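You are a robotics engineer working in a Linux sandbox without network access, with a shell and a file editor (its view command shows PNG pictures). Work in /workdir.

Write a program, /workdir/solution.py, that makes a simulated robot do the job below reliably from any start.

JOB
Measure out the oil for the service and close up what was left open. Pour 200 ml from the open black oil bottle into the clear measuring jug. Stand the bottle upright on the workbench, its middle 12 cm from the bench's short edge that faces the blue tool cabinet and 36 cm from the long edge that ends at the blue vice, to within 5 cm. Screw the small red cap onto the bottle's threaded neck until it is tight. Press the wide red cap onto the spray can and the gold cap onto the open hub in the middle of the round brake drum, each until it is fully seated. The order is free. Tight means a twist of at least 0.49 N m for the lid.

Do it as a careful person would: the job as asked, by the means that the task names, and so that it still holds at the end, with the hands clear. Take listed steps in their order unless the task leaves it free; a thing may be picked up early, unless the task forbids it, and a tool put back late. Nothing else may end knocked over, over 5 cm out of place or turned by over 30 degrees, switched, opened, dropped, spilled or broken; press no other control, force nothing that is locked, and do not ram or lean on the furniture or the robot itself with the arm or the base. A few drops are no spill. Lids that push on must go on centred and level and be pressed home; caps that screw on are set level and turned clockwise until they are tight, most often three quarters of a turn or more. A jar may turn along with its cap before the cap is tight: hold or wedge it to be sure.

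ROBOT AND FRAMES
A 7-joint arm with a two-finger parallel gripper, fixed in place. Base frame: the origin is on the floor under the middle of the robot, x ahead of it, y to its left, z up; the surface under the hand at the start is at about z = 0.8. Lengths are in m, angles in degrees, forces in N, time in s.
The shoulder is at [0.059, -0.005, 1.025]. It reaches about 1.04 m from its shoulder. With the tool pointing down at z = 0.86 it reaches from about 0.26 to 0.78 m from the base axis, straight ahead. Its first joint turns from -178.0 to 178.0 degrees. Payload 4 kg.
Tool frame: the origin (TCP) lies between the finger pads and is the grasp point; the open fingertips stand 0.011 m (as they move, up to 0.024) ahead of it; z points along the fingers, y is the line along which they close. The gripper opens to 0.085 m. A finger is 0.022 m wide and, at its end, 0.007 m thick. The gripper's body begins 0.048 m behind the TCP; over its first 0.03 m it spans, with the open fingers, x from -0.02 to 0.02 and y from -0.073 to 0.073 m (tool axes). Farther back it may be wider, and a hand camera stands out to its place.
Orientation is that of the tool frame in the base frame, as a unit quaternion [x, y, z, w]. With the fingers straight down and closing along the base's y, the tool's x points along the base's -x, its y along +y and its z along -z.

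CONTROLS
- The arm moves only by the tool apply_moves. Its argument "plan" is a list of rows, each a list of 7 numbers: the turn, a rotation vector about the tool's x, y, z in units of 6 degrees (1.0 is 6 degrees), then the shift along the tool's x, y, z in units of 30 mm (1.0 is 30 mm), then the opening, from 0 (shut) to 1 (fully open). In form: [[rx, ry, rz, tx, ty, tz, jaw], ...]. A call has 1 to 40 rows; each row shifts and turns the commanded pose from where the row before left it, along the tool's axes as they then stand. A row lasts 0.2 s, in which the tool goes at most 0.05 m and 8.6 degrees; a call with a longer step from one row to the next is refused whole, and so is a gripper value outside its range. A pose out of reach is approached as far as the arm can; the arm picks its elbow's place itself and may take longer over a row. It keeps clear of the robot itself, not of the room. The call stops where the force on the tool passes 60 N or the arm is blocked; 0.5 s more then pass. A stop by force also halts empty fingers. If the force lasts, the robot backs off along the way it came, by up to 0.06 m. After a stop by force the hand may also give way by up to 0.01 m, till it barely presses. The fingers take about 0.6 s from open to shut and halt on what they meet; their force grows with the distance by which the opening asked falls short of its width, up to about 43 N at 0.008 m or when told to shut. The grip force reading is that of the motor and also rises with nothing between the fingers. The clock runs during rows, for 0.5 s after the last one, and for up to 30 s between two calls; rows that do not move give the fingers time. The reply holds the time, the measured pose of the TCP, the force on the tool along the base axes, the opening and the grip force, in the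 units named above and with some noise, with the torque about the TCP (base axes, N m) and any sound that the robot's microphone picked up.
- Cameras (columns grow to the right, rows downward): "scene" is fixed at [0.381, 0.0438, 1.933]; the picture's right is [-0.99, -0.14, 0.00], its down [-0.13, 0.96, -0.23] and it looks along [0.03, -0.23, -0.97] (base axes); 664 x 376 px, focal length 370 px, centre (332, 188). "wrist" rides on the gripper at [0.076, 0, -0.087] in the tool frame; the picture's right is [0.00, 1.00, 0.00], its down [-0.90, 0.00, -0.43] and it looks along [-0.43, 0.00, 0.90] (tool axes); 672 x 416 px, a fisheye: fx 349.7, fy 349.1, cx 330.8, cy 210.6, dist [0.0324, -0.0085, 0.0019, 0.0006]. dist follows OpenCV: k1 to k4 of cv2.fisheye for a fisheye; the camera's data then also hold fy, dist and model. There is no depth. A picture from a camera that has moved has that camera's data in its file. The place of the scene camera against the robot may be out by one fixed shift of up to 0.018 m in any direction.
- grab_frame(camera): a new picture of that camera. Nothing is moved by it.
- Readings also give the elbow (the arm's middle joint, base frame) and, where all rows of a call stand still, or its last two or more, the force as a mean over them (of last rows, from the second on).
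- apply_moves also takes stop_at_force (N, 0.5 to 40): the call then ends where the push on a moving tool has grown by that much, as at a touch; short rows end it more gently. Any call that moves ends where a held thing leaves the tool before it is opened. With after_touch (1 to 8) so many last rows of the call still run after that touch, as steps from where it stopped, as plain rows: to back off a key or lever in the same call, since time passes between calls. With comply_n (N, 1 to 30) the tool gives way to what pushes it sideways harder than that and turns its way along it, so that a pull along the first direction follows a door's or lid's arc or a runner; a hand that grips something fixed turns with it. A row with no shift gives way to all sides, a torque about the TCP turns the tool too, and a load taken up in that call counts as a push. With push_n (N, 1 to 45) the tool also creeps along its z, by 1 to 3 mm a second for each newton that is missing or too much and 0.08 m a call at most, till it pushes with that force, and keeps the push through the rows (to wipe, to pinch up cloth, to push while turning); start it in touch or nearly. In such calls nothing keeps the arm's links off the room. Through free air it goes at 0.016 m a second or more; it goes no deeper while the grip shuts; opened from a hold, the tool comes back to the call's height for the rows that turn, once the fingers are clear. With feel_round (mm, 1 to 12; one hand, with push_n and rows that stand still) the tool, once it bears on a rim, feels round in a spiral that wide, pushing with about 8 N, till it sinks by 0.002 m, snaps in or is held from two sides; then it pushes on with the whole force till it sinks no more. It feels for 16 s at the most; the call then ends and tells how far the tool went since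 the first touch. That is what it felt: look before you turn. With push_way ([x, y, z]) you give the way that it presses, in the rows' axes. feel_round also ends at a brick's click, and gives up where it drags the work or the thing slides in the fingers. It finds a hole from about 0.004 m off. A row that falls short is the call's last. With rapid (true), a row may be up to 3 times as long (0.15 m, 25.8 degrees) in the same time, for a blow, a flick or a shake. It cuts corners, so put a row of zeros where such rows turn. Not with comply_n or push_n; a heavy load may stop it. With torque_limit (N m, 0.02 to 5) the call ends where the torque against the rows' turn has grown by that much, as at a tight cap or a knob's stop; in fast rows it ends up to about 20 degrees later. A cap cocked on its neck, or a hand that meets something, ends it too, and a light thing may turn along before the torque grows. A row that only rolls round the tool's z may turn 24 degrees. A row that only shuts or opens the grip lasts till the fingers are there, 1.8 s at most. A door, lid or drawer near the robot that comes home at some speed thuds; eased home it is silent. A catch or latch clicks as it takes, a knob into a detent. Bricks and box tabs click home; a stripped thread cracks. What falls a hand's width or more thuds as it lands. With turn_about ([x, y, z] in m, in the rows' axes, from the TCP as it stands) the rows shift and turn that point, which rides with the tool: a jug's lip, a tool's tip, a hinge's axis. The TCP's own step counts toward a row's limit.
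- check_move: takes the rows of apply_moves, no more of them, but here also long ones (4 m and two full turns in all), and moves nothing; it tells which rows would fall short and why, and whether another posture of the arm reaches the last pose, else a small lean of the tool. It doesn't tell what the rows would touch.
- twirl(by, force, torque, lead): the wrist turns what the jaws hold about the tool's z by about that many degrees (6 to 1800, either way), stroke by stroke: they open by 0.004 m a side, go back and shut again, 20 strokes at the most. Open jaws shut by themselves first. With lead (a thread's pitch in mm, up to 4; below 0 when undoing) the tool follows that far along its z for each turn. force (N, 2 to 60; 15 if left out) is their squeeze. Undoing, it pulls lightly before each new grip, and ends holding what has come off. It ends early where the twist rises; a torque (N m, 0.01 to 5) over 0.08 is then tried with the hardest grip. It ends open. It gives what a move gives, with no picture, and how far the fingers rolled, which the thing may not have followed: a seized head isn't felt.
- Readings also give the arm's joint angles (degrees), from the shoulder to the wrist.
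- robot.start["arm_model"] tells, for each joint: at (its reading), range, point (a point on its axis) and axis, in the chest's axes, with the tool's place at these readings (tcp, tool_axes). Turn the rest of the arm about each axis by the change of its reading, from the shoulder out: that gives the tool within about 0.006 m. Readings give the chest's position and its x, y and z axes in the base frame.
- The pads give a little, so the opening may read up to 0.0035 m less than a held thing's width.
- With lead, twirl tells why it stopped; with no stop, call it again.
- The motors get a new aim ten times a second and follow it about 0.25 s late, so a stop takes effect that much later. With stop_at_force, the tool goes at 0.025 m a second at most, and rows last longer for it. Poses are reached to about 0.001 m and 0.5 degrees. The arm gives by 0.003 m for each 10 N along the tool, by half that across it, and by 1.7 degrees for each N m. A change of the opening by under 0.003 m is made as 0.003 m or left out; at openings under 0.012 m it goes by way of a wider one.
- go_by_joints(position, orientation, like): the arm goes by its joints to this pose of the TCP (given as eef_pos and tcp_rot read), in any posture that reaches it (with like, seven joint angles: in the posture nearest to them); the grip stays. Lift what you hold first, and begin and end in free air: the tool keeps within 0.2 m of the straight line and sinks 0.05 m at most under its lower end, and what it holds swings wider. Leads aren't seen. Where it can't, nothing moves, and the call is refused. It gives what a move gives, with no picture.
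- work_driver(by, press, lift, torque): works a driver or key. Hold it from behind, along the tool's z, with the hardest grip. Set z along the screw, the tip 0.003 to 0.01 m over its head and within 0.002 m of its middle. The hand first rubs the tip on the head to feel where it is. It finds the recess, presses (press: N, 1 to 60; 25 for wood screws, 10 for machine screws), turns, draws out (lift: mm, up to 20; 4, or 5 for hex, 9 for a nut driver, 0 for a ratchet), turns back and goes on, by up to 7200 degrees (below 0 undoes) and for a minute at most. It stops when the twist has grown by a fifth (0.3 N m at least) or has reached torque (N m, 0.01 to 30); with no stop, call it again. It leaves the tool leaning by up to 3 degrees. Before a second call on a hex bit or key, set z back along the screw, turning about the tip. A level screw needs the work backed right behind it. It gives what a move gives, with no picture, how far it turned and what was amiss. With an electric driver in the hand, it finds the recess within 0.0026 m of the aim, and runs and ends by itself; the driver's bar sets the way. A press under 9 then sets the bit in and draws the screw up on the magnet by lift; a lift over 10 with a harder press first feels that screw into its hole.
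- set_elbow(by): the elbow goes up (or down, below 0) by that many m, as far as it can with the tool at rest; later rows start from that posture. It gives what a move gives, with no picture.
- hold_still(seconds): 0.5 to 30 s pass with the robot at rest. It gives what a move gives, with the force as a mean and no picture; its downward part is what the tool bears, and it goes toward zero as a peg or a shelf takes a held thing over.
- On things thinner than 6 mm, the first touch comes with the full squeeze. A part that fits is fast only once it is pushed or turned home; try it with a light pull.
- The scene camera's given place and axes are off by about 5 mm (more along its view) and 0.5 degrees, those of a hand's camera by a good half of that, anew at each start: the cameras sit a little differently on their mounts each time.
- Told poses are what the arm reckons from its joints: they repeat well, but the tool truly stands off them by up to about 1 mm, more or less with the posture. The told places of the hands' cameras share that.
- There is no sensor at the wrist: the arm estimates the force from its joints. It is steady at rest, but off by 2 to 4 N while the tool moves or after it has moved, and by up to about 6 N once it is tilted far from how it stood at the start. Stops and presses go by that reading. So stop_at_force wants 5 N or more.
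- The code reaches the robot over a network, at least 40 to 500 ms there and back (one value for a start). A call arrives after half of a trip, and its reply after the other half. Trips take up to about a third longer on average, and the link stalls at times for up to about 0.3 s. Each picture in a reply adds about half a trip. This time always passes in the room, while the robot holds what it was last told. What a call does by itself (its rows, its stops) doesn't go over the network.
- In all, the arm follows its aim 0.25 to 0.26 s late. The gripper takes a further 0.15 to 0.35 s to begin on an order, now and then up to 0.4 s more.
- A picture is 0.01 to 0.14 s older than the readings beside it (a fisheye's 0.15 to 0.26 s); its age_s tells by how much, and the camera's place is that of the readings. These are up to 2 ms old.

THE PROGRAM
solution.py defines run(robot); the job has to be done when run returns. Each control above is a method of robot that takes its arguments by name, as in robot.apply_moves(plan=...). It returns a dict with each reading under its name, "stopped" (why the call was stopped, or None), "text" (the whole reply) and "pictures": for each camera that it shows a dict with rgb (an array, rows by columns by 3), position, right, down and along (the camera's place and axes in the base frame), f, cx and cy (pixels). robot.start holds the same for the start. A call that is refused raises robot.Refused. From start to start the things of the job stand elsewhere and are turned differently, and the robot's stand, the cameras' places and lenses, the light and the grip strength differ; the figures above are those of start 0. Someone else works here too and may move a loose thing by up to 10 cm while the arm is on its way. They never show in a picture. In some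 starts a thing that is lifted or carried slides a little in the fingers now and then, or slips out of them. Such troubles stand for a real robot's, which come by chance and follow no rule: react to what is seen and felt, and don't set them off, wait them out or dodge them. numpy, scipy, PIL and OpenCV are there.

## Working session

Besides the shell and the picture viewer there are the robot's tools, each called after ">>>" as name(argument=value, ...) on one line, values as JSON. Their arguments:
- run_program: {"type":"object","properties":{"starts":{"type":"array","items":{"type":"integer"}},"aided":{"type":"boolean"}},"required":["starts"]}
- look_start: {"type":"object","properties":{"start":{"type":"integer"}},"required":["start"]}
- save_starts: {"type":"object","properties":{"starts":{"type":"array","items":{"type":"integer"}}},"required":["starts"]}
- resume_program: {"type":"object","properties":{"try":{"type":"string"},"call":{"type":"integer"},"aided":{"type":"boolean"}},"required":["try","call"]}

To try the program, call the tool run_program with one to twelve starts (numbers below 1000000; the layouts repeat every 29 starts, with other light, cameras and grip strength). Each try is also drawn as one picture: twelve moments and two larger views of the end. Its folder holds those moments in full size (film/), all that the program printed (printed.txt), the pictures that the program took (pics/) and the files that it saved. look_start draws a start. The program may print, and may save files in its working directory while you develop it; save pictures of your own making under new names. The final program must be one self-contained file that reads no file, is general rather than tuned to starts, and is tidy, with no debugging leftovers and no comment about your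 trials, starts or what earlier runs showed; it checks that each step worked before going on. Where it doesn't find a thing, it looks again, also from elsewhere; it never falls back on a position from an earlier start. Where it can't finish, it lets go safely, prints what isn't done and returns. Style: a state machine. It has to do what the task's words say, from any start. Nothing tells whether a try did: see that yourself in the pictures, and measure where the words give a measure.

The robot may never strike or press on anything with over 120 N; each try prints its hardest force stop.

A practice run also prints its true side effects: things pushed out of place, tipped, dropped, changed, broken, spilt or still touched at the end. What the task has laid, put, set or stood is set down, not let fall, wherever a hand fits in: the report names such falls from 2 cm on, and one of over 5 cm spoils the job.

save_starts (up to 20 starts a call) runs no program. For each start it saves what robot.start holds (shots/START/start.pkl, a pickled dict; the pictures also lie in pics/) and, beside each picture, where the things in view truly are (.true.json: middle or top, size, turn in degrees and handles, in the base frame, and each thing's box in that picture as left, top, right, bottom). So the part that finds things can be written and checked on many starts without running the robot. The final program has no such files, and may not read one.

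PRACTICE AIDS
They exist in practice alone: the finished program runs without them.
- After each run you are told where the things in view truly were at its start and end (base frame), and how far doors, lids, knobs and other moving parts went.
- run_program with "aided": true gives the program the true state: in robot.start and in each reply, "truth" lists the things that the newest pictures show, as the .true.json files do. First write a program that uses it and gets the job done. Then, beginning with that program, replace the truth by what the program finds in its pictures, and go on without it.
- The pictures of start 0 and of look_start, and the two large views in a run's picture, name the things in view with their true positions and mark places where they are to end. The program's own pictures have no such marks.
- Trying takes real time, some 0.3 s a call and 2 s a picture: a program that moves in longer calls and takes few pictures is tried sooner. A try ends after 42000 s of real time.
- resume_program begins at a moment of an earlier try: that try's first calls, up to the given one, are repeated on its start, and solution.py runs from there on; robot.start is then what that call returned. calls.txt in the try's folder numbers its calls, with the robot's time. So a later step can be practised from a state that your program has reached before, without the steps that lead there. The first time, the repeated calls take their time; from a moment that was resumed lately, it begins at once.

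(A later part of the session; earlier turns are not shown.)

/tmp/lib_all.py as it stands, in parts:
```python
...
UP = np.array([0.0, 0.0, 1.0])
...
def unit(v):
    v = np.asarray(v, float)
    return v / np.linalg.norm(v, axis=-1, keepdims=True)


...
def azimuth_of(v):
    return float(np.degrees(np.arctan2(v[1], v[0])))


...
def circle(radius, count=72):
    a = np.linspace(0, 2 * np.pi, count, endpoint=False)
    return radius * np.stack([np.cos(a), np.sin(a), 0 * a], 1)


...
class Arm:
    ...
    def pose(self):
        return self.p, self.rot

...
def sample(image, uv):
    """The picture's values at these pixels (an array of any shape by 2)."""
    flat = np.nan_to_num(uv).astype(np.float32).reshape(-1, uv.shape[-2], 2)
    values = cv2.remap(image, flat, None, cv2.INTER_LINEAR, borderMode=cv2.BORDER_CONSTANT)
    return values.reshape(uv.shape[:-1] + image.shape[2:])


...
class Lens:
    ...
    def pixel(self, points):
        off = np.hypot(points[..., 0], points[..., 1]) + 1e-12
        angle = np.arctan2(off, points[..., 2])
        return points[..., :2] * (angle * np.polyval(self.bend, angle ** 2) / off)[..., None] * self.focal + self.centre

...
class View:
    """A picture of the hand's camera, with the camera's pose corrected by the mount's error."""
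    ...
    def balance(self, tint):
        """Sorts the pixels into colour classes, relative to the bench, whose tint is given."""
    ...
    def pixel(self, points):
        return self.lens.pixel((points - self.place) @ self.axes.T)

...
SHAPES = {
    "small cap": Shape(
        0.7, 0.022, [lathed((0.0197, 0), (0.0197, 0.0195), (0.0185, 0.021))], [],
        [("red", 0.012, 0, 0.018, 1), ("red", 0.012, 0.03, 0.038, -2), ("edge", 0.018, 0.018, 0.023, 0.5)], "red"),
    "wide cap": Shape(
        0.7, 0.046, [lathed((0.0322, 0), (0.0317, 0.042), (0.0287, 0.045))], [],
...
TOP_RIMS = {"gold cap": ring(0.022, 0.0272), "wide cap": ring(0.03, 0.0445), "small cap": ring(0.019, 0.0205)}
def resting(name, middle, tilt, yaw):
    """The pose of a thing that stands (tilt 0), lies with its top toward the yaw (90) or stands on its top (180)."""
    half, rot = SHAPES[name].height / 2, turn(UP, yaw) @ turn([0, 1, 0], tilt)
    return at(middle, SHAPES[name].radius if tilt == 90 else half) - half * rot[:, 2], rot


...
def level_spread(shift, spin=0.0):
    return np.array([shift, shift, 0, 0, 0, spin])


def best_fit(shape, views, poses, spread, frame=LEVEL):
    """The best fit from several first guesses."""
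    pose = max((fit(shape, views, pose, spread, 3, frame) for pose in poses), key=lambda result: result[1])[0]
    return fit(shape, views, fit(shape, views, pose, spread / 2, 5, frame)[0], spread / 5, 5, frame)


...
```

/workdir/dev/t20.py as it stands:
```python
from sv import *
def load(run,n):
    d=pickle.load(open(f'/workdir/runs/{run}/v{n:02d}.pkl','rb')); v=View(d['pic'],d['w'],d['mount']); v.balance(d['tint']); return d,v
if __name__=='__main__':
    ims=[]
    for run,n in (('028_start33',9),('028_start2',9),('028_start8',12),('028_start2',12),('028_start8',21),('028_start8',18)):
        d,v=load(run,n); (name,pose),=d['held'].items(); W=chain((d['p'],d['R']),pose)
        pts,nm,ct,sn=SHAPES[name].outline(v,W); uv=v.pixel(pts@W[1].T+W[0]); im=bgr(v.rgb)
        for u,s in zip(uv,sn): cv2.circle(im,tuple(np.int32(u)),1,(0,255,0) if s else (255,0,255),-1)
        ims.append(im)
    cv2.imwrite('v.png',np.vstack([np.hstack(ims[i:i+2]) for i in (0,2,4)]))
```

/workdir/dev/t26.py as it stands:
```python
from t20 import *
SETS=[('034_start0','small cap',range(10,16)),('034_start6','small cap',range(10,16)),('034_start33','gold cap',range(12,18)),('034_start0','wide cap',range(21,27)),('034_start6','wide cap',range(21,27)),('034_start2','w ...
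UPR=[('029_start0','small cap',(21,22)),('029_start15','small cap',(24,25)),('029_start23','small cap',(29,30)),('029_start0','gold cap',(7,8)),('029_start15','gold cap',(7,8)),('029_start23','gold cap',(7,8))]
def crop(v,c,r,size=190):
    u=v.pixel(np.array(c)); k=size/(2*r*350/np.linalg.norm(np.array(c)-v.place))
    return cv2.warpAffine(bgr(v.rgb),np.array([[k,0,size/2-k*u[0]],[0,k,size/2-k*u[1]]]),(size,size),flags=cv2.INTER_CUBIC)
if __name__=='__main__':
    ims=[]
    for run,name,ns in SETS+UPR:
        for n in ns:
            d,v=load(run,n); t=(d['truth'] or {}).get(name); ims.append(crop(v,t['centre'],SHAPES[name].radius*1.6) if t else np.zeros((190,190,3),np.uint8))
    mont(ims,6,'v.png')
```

View /workdir/dev/v.png

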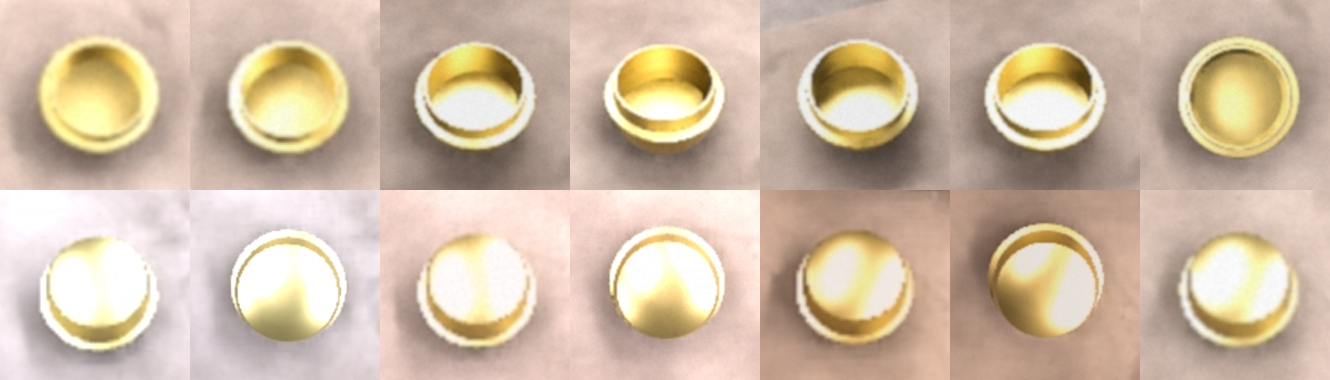

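```bash
cd /workdir/dev; cat > t28.py <<'EOF'
from t26 import *
def samples():
    for f in sorted(glob.glob('/workdir/runs/0[23][0-9]_*/v*.pkl')):
        d=pickle.load(open(f,'rb'))
        if d.get('who')!='face' or d.get('held') : continue
        T=dict(d['truth'] or {})
        if '034_start33' in f and 11<=int(f[-6:-4])<=17: T['gold cap']={'centre':[0.469,-0.146,0.817],'tilt':174,'yaw':0}
        v=None
        for name in TOP_RIMS:
            t=T.get(name)
            if not t or t['centre'][2]>0.84: continue
            if v is None: v=View(d['pic'],d['w'],d['mount']); v.balance(d['tint'])
            u=v.pixel(np.array(t['centre']))
            if np.linalg.norm(u-[331,200])>110: continue
            yield f[14:-4],name,t,v
def feats(name,v,pose):
    sh=SHAPES[name]; mid=pose[0]+pose[1][:,2]*sh.height/2; to=unit(v.place-mid); ax=pose[1][:,2]*np.sign(to@pose[1][:,2])
    R=Rotation.align_vectors([ax,-to],[UP,[1,0,0]],weights=[np.inf,1])[0].as_matrix()
    r={'gold cap':.021,'small cap':.0165,'wide cap':.03}[name]
    disc=np.concatenate([circle(k*r,24) for k in (.5,.7,.85)]); disc=disc[disc[:,0]>0]
    c=sample(v.rgb,v.pixel(mid+ax*sh.height/2+disc@R.T)[None])[0]
    b=np.median(v.rgb[(v.maps['bench']>0.5)&(np.hypot(*(np.mgrid[:416,:672][::-1].T-v.pixel(mid)).T)<140)],0)
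    return np.percentile(c,25,0)/b,np.degrees(np.arcsin(abs(to@ax)))
if __name__=='__main__':
  rows=[]
  for f,name,t,v in samples():
    P=np.array(t['centre']); sh=SHAPES[name]; out=[]
    for tilt in (0,180,90):
        g=[resting(name,P,tilt,y) for y in (range(0,360,30) if tilt==90 else (0,))]
        out.append(best_fit(sh,[v],g,level_spread(0.007,17*(tilt==90))))
    k={0:0,180:1,90:2}[90*round(t['tilt']/90)]; ft,ang=feats(name,v,out[k][0])
    extra=''
    if k==2:
        p=out[2][0]; y=azimuth_of(p[1][:,2]); tw=best_fit(sh,[v],[resting(name,p[0]+p[1][:,2]*sh.height/2,90,y+180)],level_spread(0.003,4)); extra='yaw %.0f twin %.2f topfacing %d'%(y,tw[1],(v.place-p[0])@p[1][:,2]>0)
    rows.append((name,k,'%s %s tilt %d q %s R %s ang %.0f %s'%(f,name[:5],t['tilt'],np.round([o[1] for o in out],2),ft.round(2),ang,extra)))
  for r in sorted(rows): print(r[2])
EOF
OMP_NUM_THREADS=1 python3 t28.py
```

```text
026_start2/v07 gold  tilt 0 q [0.86 0.87 0.65] R [1.08 1.19 0.93] ang 70 
027_start2/v07 gold  tilt 0 q [0.87 0.84 0.62] R [1.08 1.17 0.94] ang 70 
027_start21/v07 gold  tilt 0 q [1.01 1.01 0.72] R [1.15 1.21 0.91] ang 70 
028_start2/v07 gold  tilt 0 q [0.89 0.85 0.63] R [1.09 1.19 0.94] ang 70 
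028_start33/v07 gold  tilt 0 q [0.95 0.95 0.65] R [1.15 1.29 1.16] ang 70 
028_start6/v07 gold  tilt 0 q [0.96 0.91 0.65] R [1.17 1.32 1.12] ang 70 
028_start8/v07 gold  tilt 0 q [1.01 1.01 0.75] R [1.11 1.16 0.86] ang 70 
029_start0/v07 gold  tilt 0 q [0.9  0.87 0.67] R [1.09 1.21 0.94] ang 70 
029_start1/v07 gold  tilt 0 q [1.07 1.05 0.8 ] R [1.08 1.09 0.74] ang 70 
029_start12/v07 gold  tilt 0 q [0.87 0.85 0.63] R [1.02 1.14 0.9 ] ang 70 
029_start15/v07 gold  tilt 0 q [1.07 1.03 0.74] R [1.17 1.19 0.83] ang 70 
029_start23/v07 gold  tilt 0 q [1.05 1.02 0.76] R [1.21 1.27 0.88] ang 70 
029_start23/v35 gold  tilt 0 q [1.09 1.03 0.78] R [1.24 1.29 0.92] ang 70 
029_start9/v07 gold  tilt 0 q [0.81 0.86 0.6 ] R [1.   1.05 0.89] ang 70 
029_start9/v33 gold  tilt 0 q [0.91 0.88 0.64] R [1.05 1.1  0.87] ang 70 
034_start0/v16 gold  tilt 0 q [0.95 0.91 0.64] R [1.11 1.23 1.17] ang 70 
034_start119/v09 gold  tilt 0 q [0.93 0.94 0.69] R [1.1  1.22 0.95] ang 70 
034_start2/v09 gold  tilt 0 q [0.91 0.9  0.6 ] R [1.1  1.22 1.22] ang 70 
034_start2/v10 gold  tilt 0 q [0.87 0.86 0.64] R [1.07 1.22 0.96] ang 65 
034_start2/v12 gold  tilt 0 q [1.06 0.65 0.58] R [1.31 1.46 1.22] ang 67 
034_start2/v14 gold  tilt 0 q [1.05 0.6  0.49] R [1.26 1.4  1.32] ang 79 
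034_start2/v16 gold  tilt 0 q [0.88 0.87 0.61] R [1.1  1.21 0.98] ang 70 
034_start33/v09 gold  tilt 0 q [0.98 1.03 0.78] R [1.12 1.17 0.86] ang 70 
034_start5/v09 gold  tilt 0 q [1.05 1.02 0.77] R [1.06 1.16 0.84] ang 70 
034_start6/v09 gold  tilt 0 q [0.99 1.01 0.73] R [1.14 1.29 1.42] ang 71 
034_start6/v10 gold  tilt 0 q [0.98 0.87 0.65] R [1.17 1.31 1.43] ang 75 
034_start6/v16 gold  tilt 0 q [1.01 0.96 0.66] R [1.22 1.37 1.13] ang 70 
034_start33/v11 gold  tilt 174 q [1.13 1.19 0.84] R [0.74 0.7  0.36] ang 72 
034_start33/v12 gold  tilt 174 q [0.98 1.06 0.78] R [0.77 0.71 0.35] ang 70 
034_start33/v13 gold  tilt 174 q [0.77 0.82 0.71] R [0.86 0.76 0.28] ang 60 
034_start33/v14 gold  tilt 174 q [0.68 0.7  0.55] R [0.87 0.76 0.27] ang 50 
034_start33/v15 gold  tilt 174 q [0.81 0.85 0.78] R [0.71 0.63 0.24] ang 65 
034_start33/v16 gold  tilt 174 q [0.74 0.8  0.7 ] R [0.88 0.78 0.29] ang 60 
034_start33/v17 gold  tilt 174 q [0.76 1.27 0.67] R [0.88 0.85 0.52] ang 90 
028_start8/v19 small tilt 0 q [1.25 1.26 0.84] R [1.22 0.95 1.04] ang 70 
029_start0/v21 small tilt 0 q [1.19 1.19 0.82] R [1.16 0.82 0.89] ang 70 
029_start1/v22 small tilt 0 q [1.33 1.33 0.91] R [1.22 0.84 0.92] ang 70 
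029_start12/v21 small tilt 0 q [1.13 1.13 0.71] R [1.09 0.93 0.99] ang 70 
029_start15/v24 small tilt 0 q [1.33 1.32 0.93] R [1.28 0.86 0.93] ang 70 
029_start23/v29 small tilt 0 q [1.19 1.2  0.76] R [1.24 1.07 1.17] ang 70 
029_start9/v27 small tilt 0 q [1.24 1.23 0.83] R [1.17 0.98 1.04] ang 69 
034_start0/v07 small tilt 0 q [1.19 1.19 0.8 ] R [1.16 0.84 0.9 ] ang 70 
034_start119/v07 small tilt 0 q [1.06 1.07 0.67] R [1.12 1.04 1.13] ang 70 
034_start2/v07 small tilt 0 q [1.09 1.09 0.67] R [1.17 1.07 1.16] ang 69 
034_start33/v07 small tilt 0 q [1.21 1.21 0.61] R [1.21 0.62 0.65] ang 85 
034_start5/v07 small tilt 0 q [1.23 1.23 0.61] R [1.22 0.62 0.65] ang 85 
034_start6/v07 small tilt 0 q [1.22 1.22 0.82] R [1.25 1.02 1.11] ang 70 
034_start0/v09 small tilt 180 q [1.16 1.14 0.69] R [0.79 0.45 0.5 ] ang 77 
034_start0/v10 small tilt 180 q [1.09 1.06 0.83] R [0.68 0.27 0.3 ] ang 70 
034_start0/v11 small tilt 180 q [1.   0.98 0.6 ] R [0.52 0.09 0.09] ang 75 
034_start0/v12 small tilt 180 q [1.01 0.99 0.53] R [0.66 0.28 0.31] ang 80 
034_start0/v13 small tilt 180 q [1.05 1.06 0.56] R [0.67 0.17 0.19] ang 80 
034_start0/v14 small tilt 180 q [1.02 1.03 0.47] R [0.65 0.27 0.29] ang 90 
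034_start0/v15 small tilt 180 q [0.99 1.   0.44] R [0.73 0.36 0.38] ang 90 
034_start2/v09 small tilt 180 q [1.12 1.09 0.75] R [0.62 0.21 0.22] ang 77 
034_start2/v10 small tilt 180 q [1.06 1.04 0.84] R [0.51 0.09 0.07] ang 69 
034_start2/v11 small tilt 180 q [0.97 0.94 0.59] R [0.53 0.08 0.06] ang 74 
034_start2/v12 small tilt 180 q [1.07 1.03 0.81] R [0.71 0.1  0.09] ang 49 
034_start2/v13 small tilt 180 q [1.03 1.01 0.58] R [0.6  0.1  0.09] ang 79 
034_start2/v14 small tilt 180 q [1.03 1.02 0.78] R [0.61 0.08 0.06] ang 59 
034_start2/v15 small tilt 180 q [0.97 0.96 0.41] R [0.69 0.3  0.32] ang 89 
034_start2/v16 small tilt 180 q [1.06 1.03 0.88] R [0.5  0.09 0.08] ang 68 
034_start6/v09 small tilt 180 q [1.09 1.07 0.9 ] R [0.53 0.07 0.06] ang 69 
034_start6/v10 small tilt 180 q [1.06 1.05 0.85] R [0.5  0.07 0.06] ang 70 
034_start6/v11 small tilt 180 q [0.98 0.99 0.62] R [0.54 0.07 0.06] ang 75 
034_start6/v12 small tilt 180 q [1.   1.01 0.77] R [0.56 0.09 0.07] ang 65 
034_start6/v13 small tilt 180 q [1.04 1.01 0.77] R [0.55 0.07 0.05] ang 65 
034_start6/v14 small tilt 180 q [1.04 1.04 0.8 ] R [0.51 0.06 0.05] ang 60 
034_start6/v15 small tilt 180 q [0.97 0.98 0.44] R [0.69 0.26 0.27] ang 89 
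034_start6/v16 small tilt 180 q [1.09 1.07 0.92] R [0.47 0.06 0.04] ang 63 
027_start21/v10 wide  tilt 0 q [1.27 1.26 0.75] R [1.28 0.84 0.89] ang 70 
027_start21/v11 wide  tilt 0 q [0.91 0.9  0.78] R [1.24 0.59 0.6 ] ang 61 
027_start21/v13 wide  tilt 0 q [1.28 1.28 0.74] R [1.25 0.82 0.87] ang 70 
028_start2/v10 wide  tilt 0 q [1.23 1.21 0.69] R [1.08 0.84 0.91] ang 70 
028_start33/v10 wide  tilt 0 q [1.27 1.26 0.77] R [1.18 0.76 0.81] ang 70 
028_start6/v10 wide  tilt 0 q [1.28 1.24 0.76] R [1.22 0.63 0.66] ang 70 
028_start8/v10 wide  tilt 0 q [1.32 1.27 0.76] R [1.14 0.7  0.76] ang 70 
029_start0/v11 wide  tilt 0 q [1.26 1.26 0.74] R [1.08 0.66 0.7 ] ang 70 
029_start1/v11 wide  tilt 0 q [1.34 1.31 0.76] R [1.19 0.64 0.69] ang 70 
029_start12/v12 wide  tilt 0 q [1.17 1.22 0.69] R [1.05 0.77 0.81] ang 70 
029_start15/v11 wide  tilt 0 q [1.33 1.28 0.77] R [1.26 0.72 0.79] ang 70 
029_start15/v12 wide  tilt 0 q [0.97 0.96 0.83] R [1.28 0.58 0.61] ang 61 
029_start15/v30 wide  tilt 0 q [1.34 1.27 0.76] R [1.27 0.73 0.77] ang 70 
029_start15/v37 wide  tilt 0 q [1.36 1.29 0.77] R [1.27 0.73 0.77] ang 70 
029_start15/v44 wide  tilt 0 q [1.35 1.29 0.77] R [1.26 0.73 0.78] ang 70 
029_start15/v51 wide  tilt 0 q [1.35 1.28 0.77] R [1.26 0.72 0.78] ang 70 
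029_start23/v16 wide  tilt 0 q [1.27 1.24 0.7 ] R [1.08 0.85 0.92] ang 70 
029_start9/v15 wide  tilt 0 q [1.29 1.25 0.71] R [1.11 0.79 0.83] ang 70 
029_start9/v18 wide  tilt 0 q [1.28 1.23 0.71] R [1.06 0.81 0.85] ang 70 
034_start0/v18 wide  tilt 0 q [1.27 1.26 0.74] R [1.14 0.66 0.7 ] ang 70 
034_start119/v11 wide  tilt 0 q [1.26 1.25 0.72] R [1.12 0.83 0.9 ] ang 70 
034_start2/v18 wide  tilt 0 q [1.28 1.25 0.72] R [1.11 0.85 0.91] ang 70 
034_start5/v11 wide  tilt 0 q [1.31 1.24 0.71] R [1.11 0.77 0.82] ang 70 
034_start6/v18 wide  tilt 0 q [1.27 1.25 0.76] R [1.18 0.64 0.68] ang 70 
034_start6/v21 wide  tilt 180 q [1.26 1.17 0.8 ] R [0.59 0.08 0.06] ang 71 
034_start6/v22 wide  tilt 180 q [1.22 1.06 0.8 ] R [0.65 0.05 0.04] ang 61 
034_start6/v23 wide  tilt 180 q [1.27 1.1  0.82] R [0.75 0.08 0.07] ang 51 
034_start6/v24 wide  tilt 180 q [1.26 1.1  0.81] R [0.74 0.08 0.06] ang 51 
034_start6/v25 wide  tilt 180 q [1.22 1.06 0.8 ] R [0.63 0.06 0.04] ang 61 
034_start6/v26 wide  tilt 180 q [1.13 1.02 0.54] R [0.83 0.13 0.11] ang 89 
029_start23/v100 wide  tilt 90 q [0.71 0.73 1.39] R [0.84 0.14 0.12] ang 17 yaw 19 twin 1.33 topfacing 0
029_start23/v102 wide  tilt 90 q [0.69 0.7  1.4 ] R [0.69 0.1  0.08] ang 19 yaw 20 twin 1.33 topfacing 0
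029_start23/v103 wide  tilt 90 q [0.71 0.73 1.38] R [0.82 0.13 0.12] ang 17 yaw 20 twin 1.33 topfacing 0
029_start23/v105 wide  tilt 90 q [0.7  0.7  1.43] R [0.7  0.11 0.1 ] ang 20 yaw 20 twin 1.36 topfacing 0
029_start23/v106 wide  tilt 90 q [0.72 0.75 1.39] R [0.8  0.12 0.1 ] ang 17 yaw 19 twin 1.34 topfacing 0
029_start23/v108 wide  tilt 90 q [0.7  0.71 1.44] R [0.71 0.1  0.1 ] ang 20 yaw 21 twin 1.36 topfacing 0
029_start23/v39 wide  tilt 90 q [0.67 0.68 1.43] R [0.75 0.11 0.1 ] ang 19 yaw 20 twin 1.35 topfacing 0
029_start23/v40 wide  tilt 90 q [0.7  0.74 1.39] R [0.85 0.13 0.11] ang 17 yaw 19 twin 1.33 topfacing 0
029_start23/v41 wide  tilt 90 q [0.72 0.75 1.38] R [0.69 0.08 0.07] ang 16 yaw 21 twin 1.33 topfacing 0
029_start23/v43 wide  tilt 90 q [0.68 0.69 1.42] R [0.69 0.11 0.1 ] ang 20 yaw 21 twin 1.35 topfacing 0
029_start23/v44 wide  tilt 90 q [0.72 0.74 1.38] R [0.82 0.13 0.11] ang 18 yaw 20 twin 1.33 topfacing 0
029_start23/v46 wide  tilt 90 q [0.7  0.69 1.43] R [0.72 0.11 0.11] ang 20 yaw 20 twin 1.36 topfacing 0
029_start23/v47 wide  tilt 90 q [0.72 0.74 1.39] R [0.79 0.12 0.1 ] ang 18 yaw 19 twin 1.34 topfacing 0
029_start23/v49 wide  tilt 90 q [0.69 0.7  1.42] R [0.72 0.11 0.1 ] ang 20 yaw 20 twin 1.35 topfacing 0
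029_start23/v50 wide  tilt 90 q [0.72 0.74 1.39] R [0.8  0.11 0.1 ] ang 18 yaw 20 twin 1.34 topfacing 0
029_start23/v52 wide  tilt 90 q [0.68 0.69 1.4 ] R [0.71 0.1  0.09] ang 20 yaw 20 twin 1.34 topfacing 0
029_start23/v53 wide  tilt 90 q [0.73 0.75 1.4 ] R [0.81 0.13 0.11] ang 17 yaw 20 twin 1.35 topfacing 0
029_start23/v60 wide  tilt 90 q [0.69 0.7  1.42] R [0.76 0.11 0.1 ] ang 19 yaw 20 twin 1.35 topfacing 0
029_start23/v61 wide  tilt 90 q [0.72 0.74 1.39] R [0.84 0.14 0.12] ang 17 yaw 20 twin 1.33 topfacing 0
029_start23/v63 wide  tilt 90 q [0.7  0.71 1.42] R [0.72 0.11 0.1 ] ang 20 yaw 20 twin 1.35 topfacing 0
029_start23/v65 wide  tilt 90 q [0.68 0.68 1.43] R [0.72 0.11 0.1 ] ang 20 yaw 20 twin 1.35 topfacing 0
029_start23/v66 wide  tilt 90 q [0.71 0.74 1.39] R [0.79 0.11 0.11] ang 17 yaw 20 twin 1.33 topfacing 0
029_start23/v68 wide  tilt 90 q [0.7  0.71 1.43] R [0.72 0.11 0.1 ] ang 20 yaw 21 twin 1.35 topfacing 0
029_start23/v70 wide  tilt 90 q [0.7  0.7  1.43] R [0.72 0.11 0.09] ang 20 yaw 20 twin 1.35 topfacing 0
029_start23/v71 wide  tilt 90 q [0.72 0.74 1.39] R [0.83 0.12 0.11] ang 17 yaw 20 twin 1.33 topfacing 0
029_start23/v78 wide  tilt 90 q [0.67 0.69 1.41] R [0.74 0.1  0.09] ang 19 yaw 21 twin 1.33 topfacing 0
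029_start23/v79 wide  tilt 90 q [0.71 0.74 1.39] R [0.85 0.13 0.12] ang 17 yaw 19 twin 1.33 topfacing 0
029_start23/v81 wide  tilt 90 q [0.69 0.7  1.43] R [0.73 0.11 0.09] ang 20 yaw 20 twin 1.35 topfacing 0
029_start23/v82 wide  tilt 90 q [0.72 0.75 1.4 ] R [0.78 0.13 0.12] ang 17 yaw 20 twin 1.34 topfacing 0
029_start23/v84 wide  tilt 90 q [0.71 0.7  1.42] R [0.72 0.11 0.09] ang 20 yaw 20 twin 1.34 topfacing 0
029_start23/v86 wide  tilt 90 q [0.7  0.7  1.42] R [0.73 0.11 0.09] ang 20 yaw 20 twin 1.35 topfacing 0
029_start23/v87 wide  tilt 90 q [0.71 0.74 1.39] R [0.82 0.12 0.1 ] ang 17 yaw 20 twin 1.34 topfacing 0
029_start23/v89 wide  tilt 90 q [0.71 0.71 1.43] R [0.71 0.12 0.1 ] ang 20 yaw 20 twin 1.35 topfacing 0
029_start23/v96 wide  tilt 90 q [0.66 0.66 1.41] R [0.77 0.12 0.1 ] ang 19 yaw 20 twin 1.34 topfacing 0
029_start23/v97 wide  tilt 90 q [0.7  0.73 1.38] R [0.83 0.13 0.11] ang 17 yaw 20 twin 1.33 topfacing 0
029_start23/v99 wide  tilt 90 q [0.67 0.68 1.41] R [0.66 0.09 0.08] ang 19 yaw 21 twin 1.34 topfacing 0
034_start0/v21 wide  tilt 90 q [0.71 0.71 1.41] R [0.71 0.09 0.09] ang 21 yaw -33 twin 1.34 topfacing 0
034_start0/v22 wide  tilt 90 q [0.82 0.79 1.43] R [0.74 0.08 0.06] ang 31 yaw -34 twin 1.34 topfacing 0
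034_start0/v23 wide  tilt 90 q [0.72 0.69 1.47] R [0.76 0.11 0.09] ang 26 yaw -34 twin 1.33 topfacing 0
034_start0/v24 wide  tilt 90 q [0.72 0.69 1.45] R [0.77 0.1  0.09] ang 26 yaw -34 twin 1.32 topfacing 0
034_start0/v25 wide  tilt 90 q [0.8  0.77 1.42] R [0.76 0.09 0.08] ang 30 yaw -34 twin 1.31 topfacing 0
034_start0/v26 wide  tilt 90 q [0.47 0.47 1.3 ] R [1.13 0.47 0.48] ang 0 yaw -34 twin 1.20 topfacing 1
034_start2/v20 wide  tilt 90 q [0.67 0.68 1.27] R [0.68 0.07 0.06] ang 14 yaw -106 twin 1.22 topfacing 0
034_start2/v21 wide  tilt 90 q [0.5  0.53 1.27] R [1.19 0.38 0.37] ang 2 yaw -105 twin 1.23 topfacing 1
034_start2/v22 wide  tilt 90 q [0.46 0.47 1.31] R [1.27 0.34 0.33] ang 0 yaw -105 twin 1.22 topfacing 1
034_start2/v23 wide  tilt 90 q [0.52 0.51 1.29] R [0.94 0.69 0.7 ] ang 11 yaw -105 twin 1.12 topfacing 1
034_start2/v24 wide  tilt 90 q [0.48 0.49 1.31] R [1.32 0.26 0.23] ang 3 yaw -105 twin 1.22 topfacing 1
034_start2/v25 wide  tilt 90 q [0.47 0.42 1.3 ] R [1.26 0.43 0.42] ang 4 yaw -105 twin 1.12 topfacing 1
034_start2/v26 wide  tilt 90 q [0.45 0.44 1.32] R [1.28 0.32 0.31] ang 0 yaw -105 twin 1.23 topfacing 1
```

```bash
cd /workdir; ls; ls dev; wc -l dev/p*.py; cat dev/build.sh
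```

```text
__pycache__
dev
pics
runs
shots
solution.py
start0
base0.py
build.sh
cam0.py
dbg1.py
dbg2.py
dbg3.py
dry.py
dryall.py
exp1.py
exp10.py
exp11.py
exp12.py
exp13.py
exp14.py
exp15.py
exp2.py
exp3.py
exp4.py
exp5.py
exp6.py
exp7.py
exp8.py
exp9.py
kin0.py
layouts.json
lib.py
m_scene0.png
m_scene1.png
m_scene2.png
m_wrist0.png
m_wrist1.png
m_wrist2.png
mklay.py
mont.py
old_p6.txt
p1_geometry.py
p2_motion.py
p3_view.py
p4_find.py
p5_eye.py
p6_job.py
pk.py
plan29.py
show.py
sv.py
t1.py
t10.py
t11.py
t12.py
t13.py
t14.py
t15.py
t16.py
t2.py
t20.py
t21.py
t22.py
t23.py
t24.py
t25.py
t26.py
t27.py
t28.py
t3.py
t4.py
t5.py
t6.py
t7.py
t8.py
t9.py
tr.py
v.png
v0.png
v1.png
v2.png
v_bottle.png
v_can.png
v_drum.png
v_jug.png
v_vice.png
x_log.py
x_nopour.py
x_survey.py
x_t.py
x_truth.py
  102 dev/p1_geometry.py
  352 dev/p2_motion.py
  193 dev/p3_view.py
  254 dev/p4_find.py
  235 dev/p5_eye.py
  674 dev/p6_job.py
    7 dev/pk.py
   48 dev/plan29.py
 1865 total
#!/bin/bash
# usage: build.sh [extra files]  -> /workdir/solution.py
cd /workdir/dev && cat p[0-9]_*.py "$@" > ../solution.py && python3 -m py_compile ../solution.py
```

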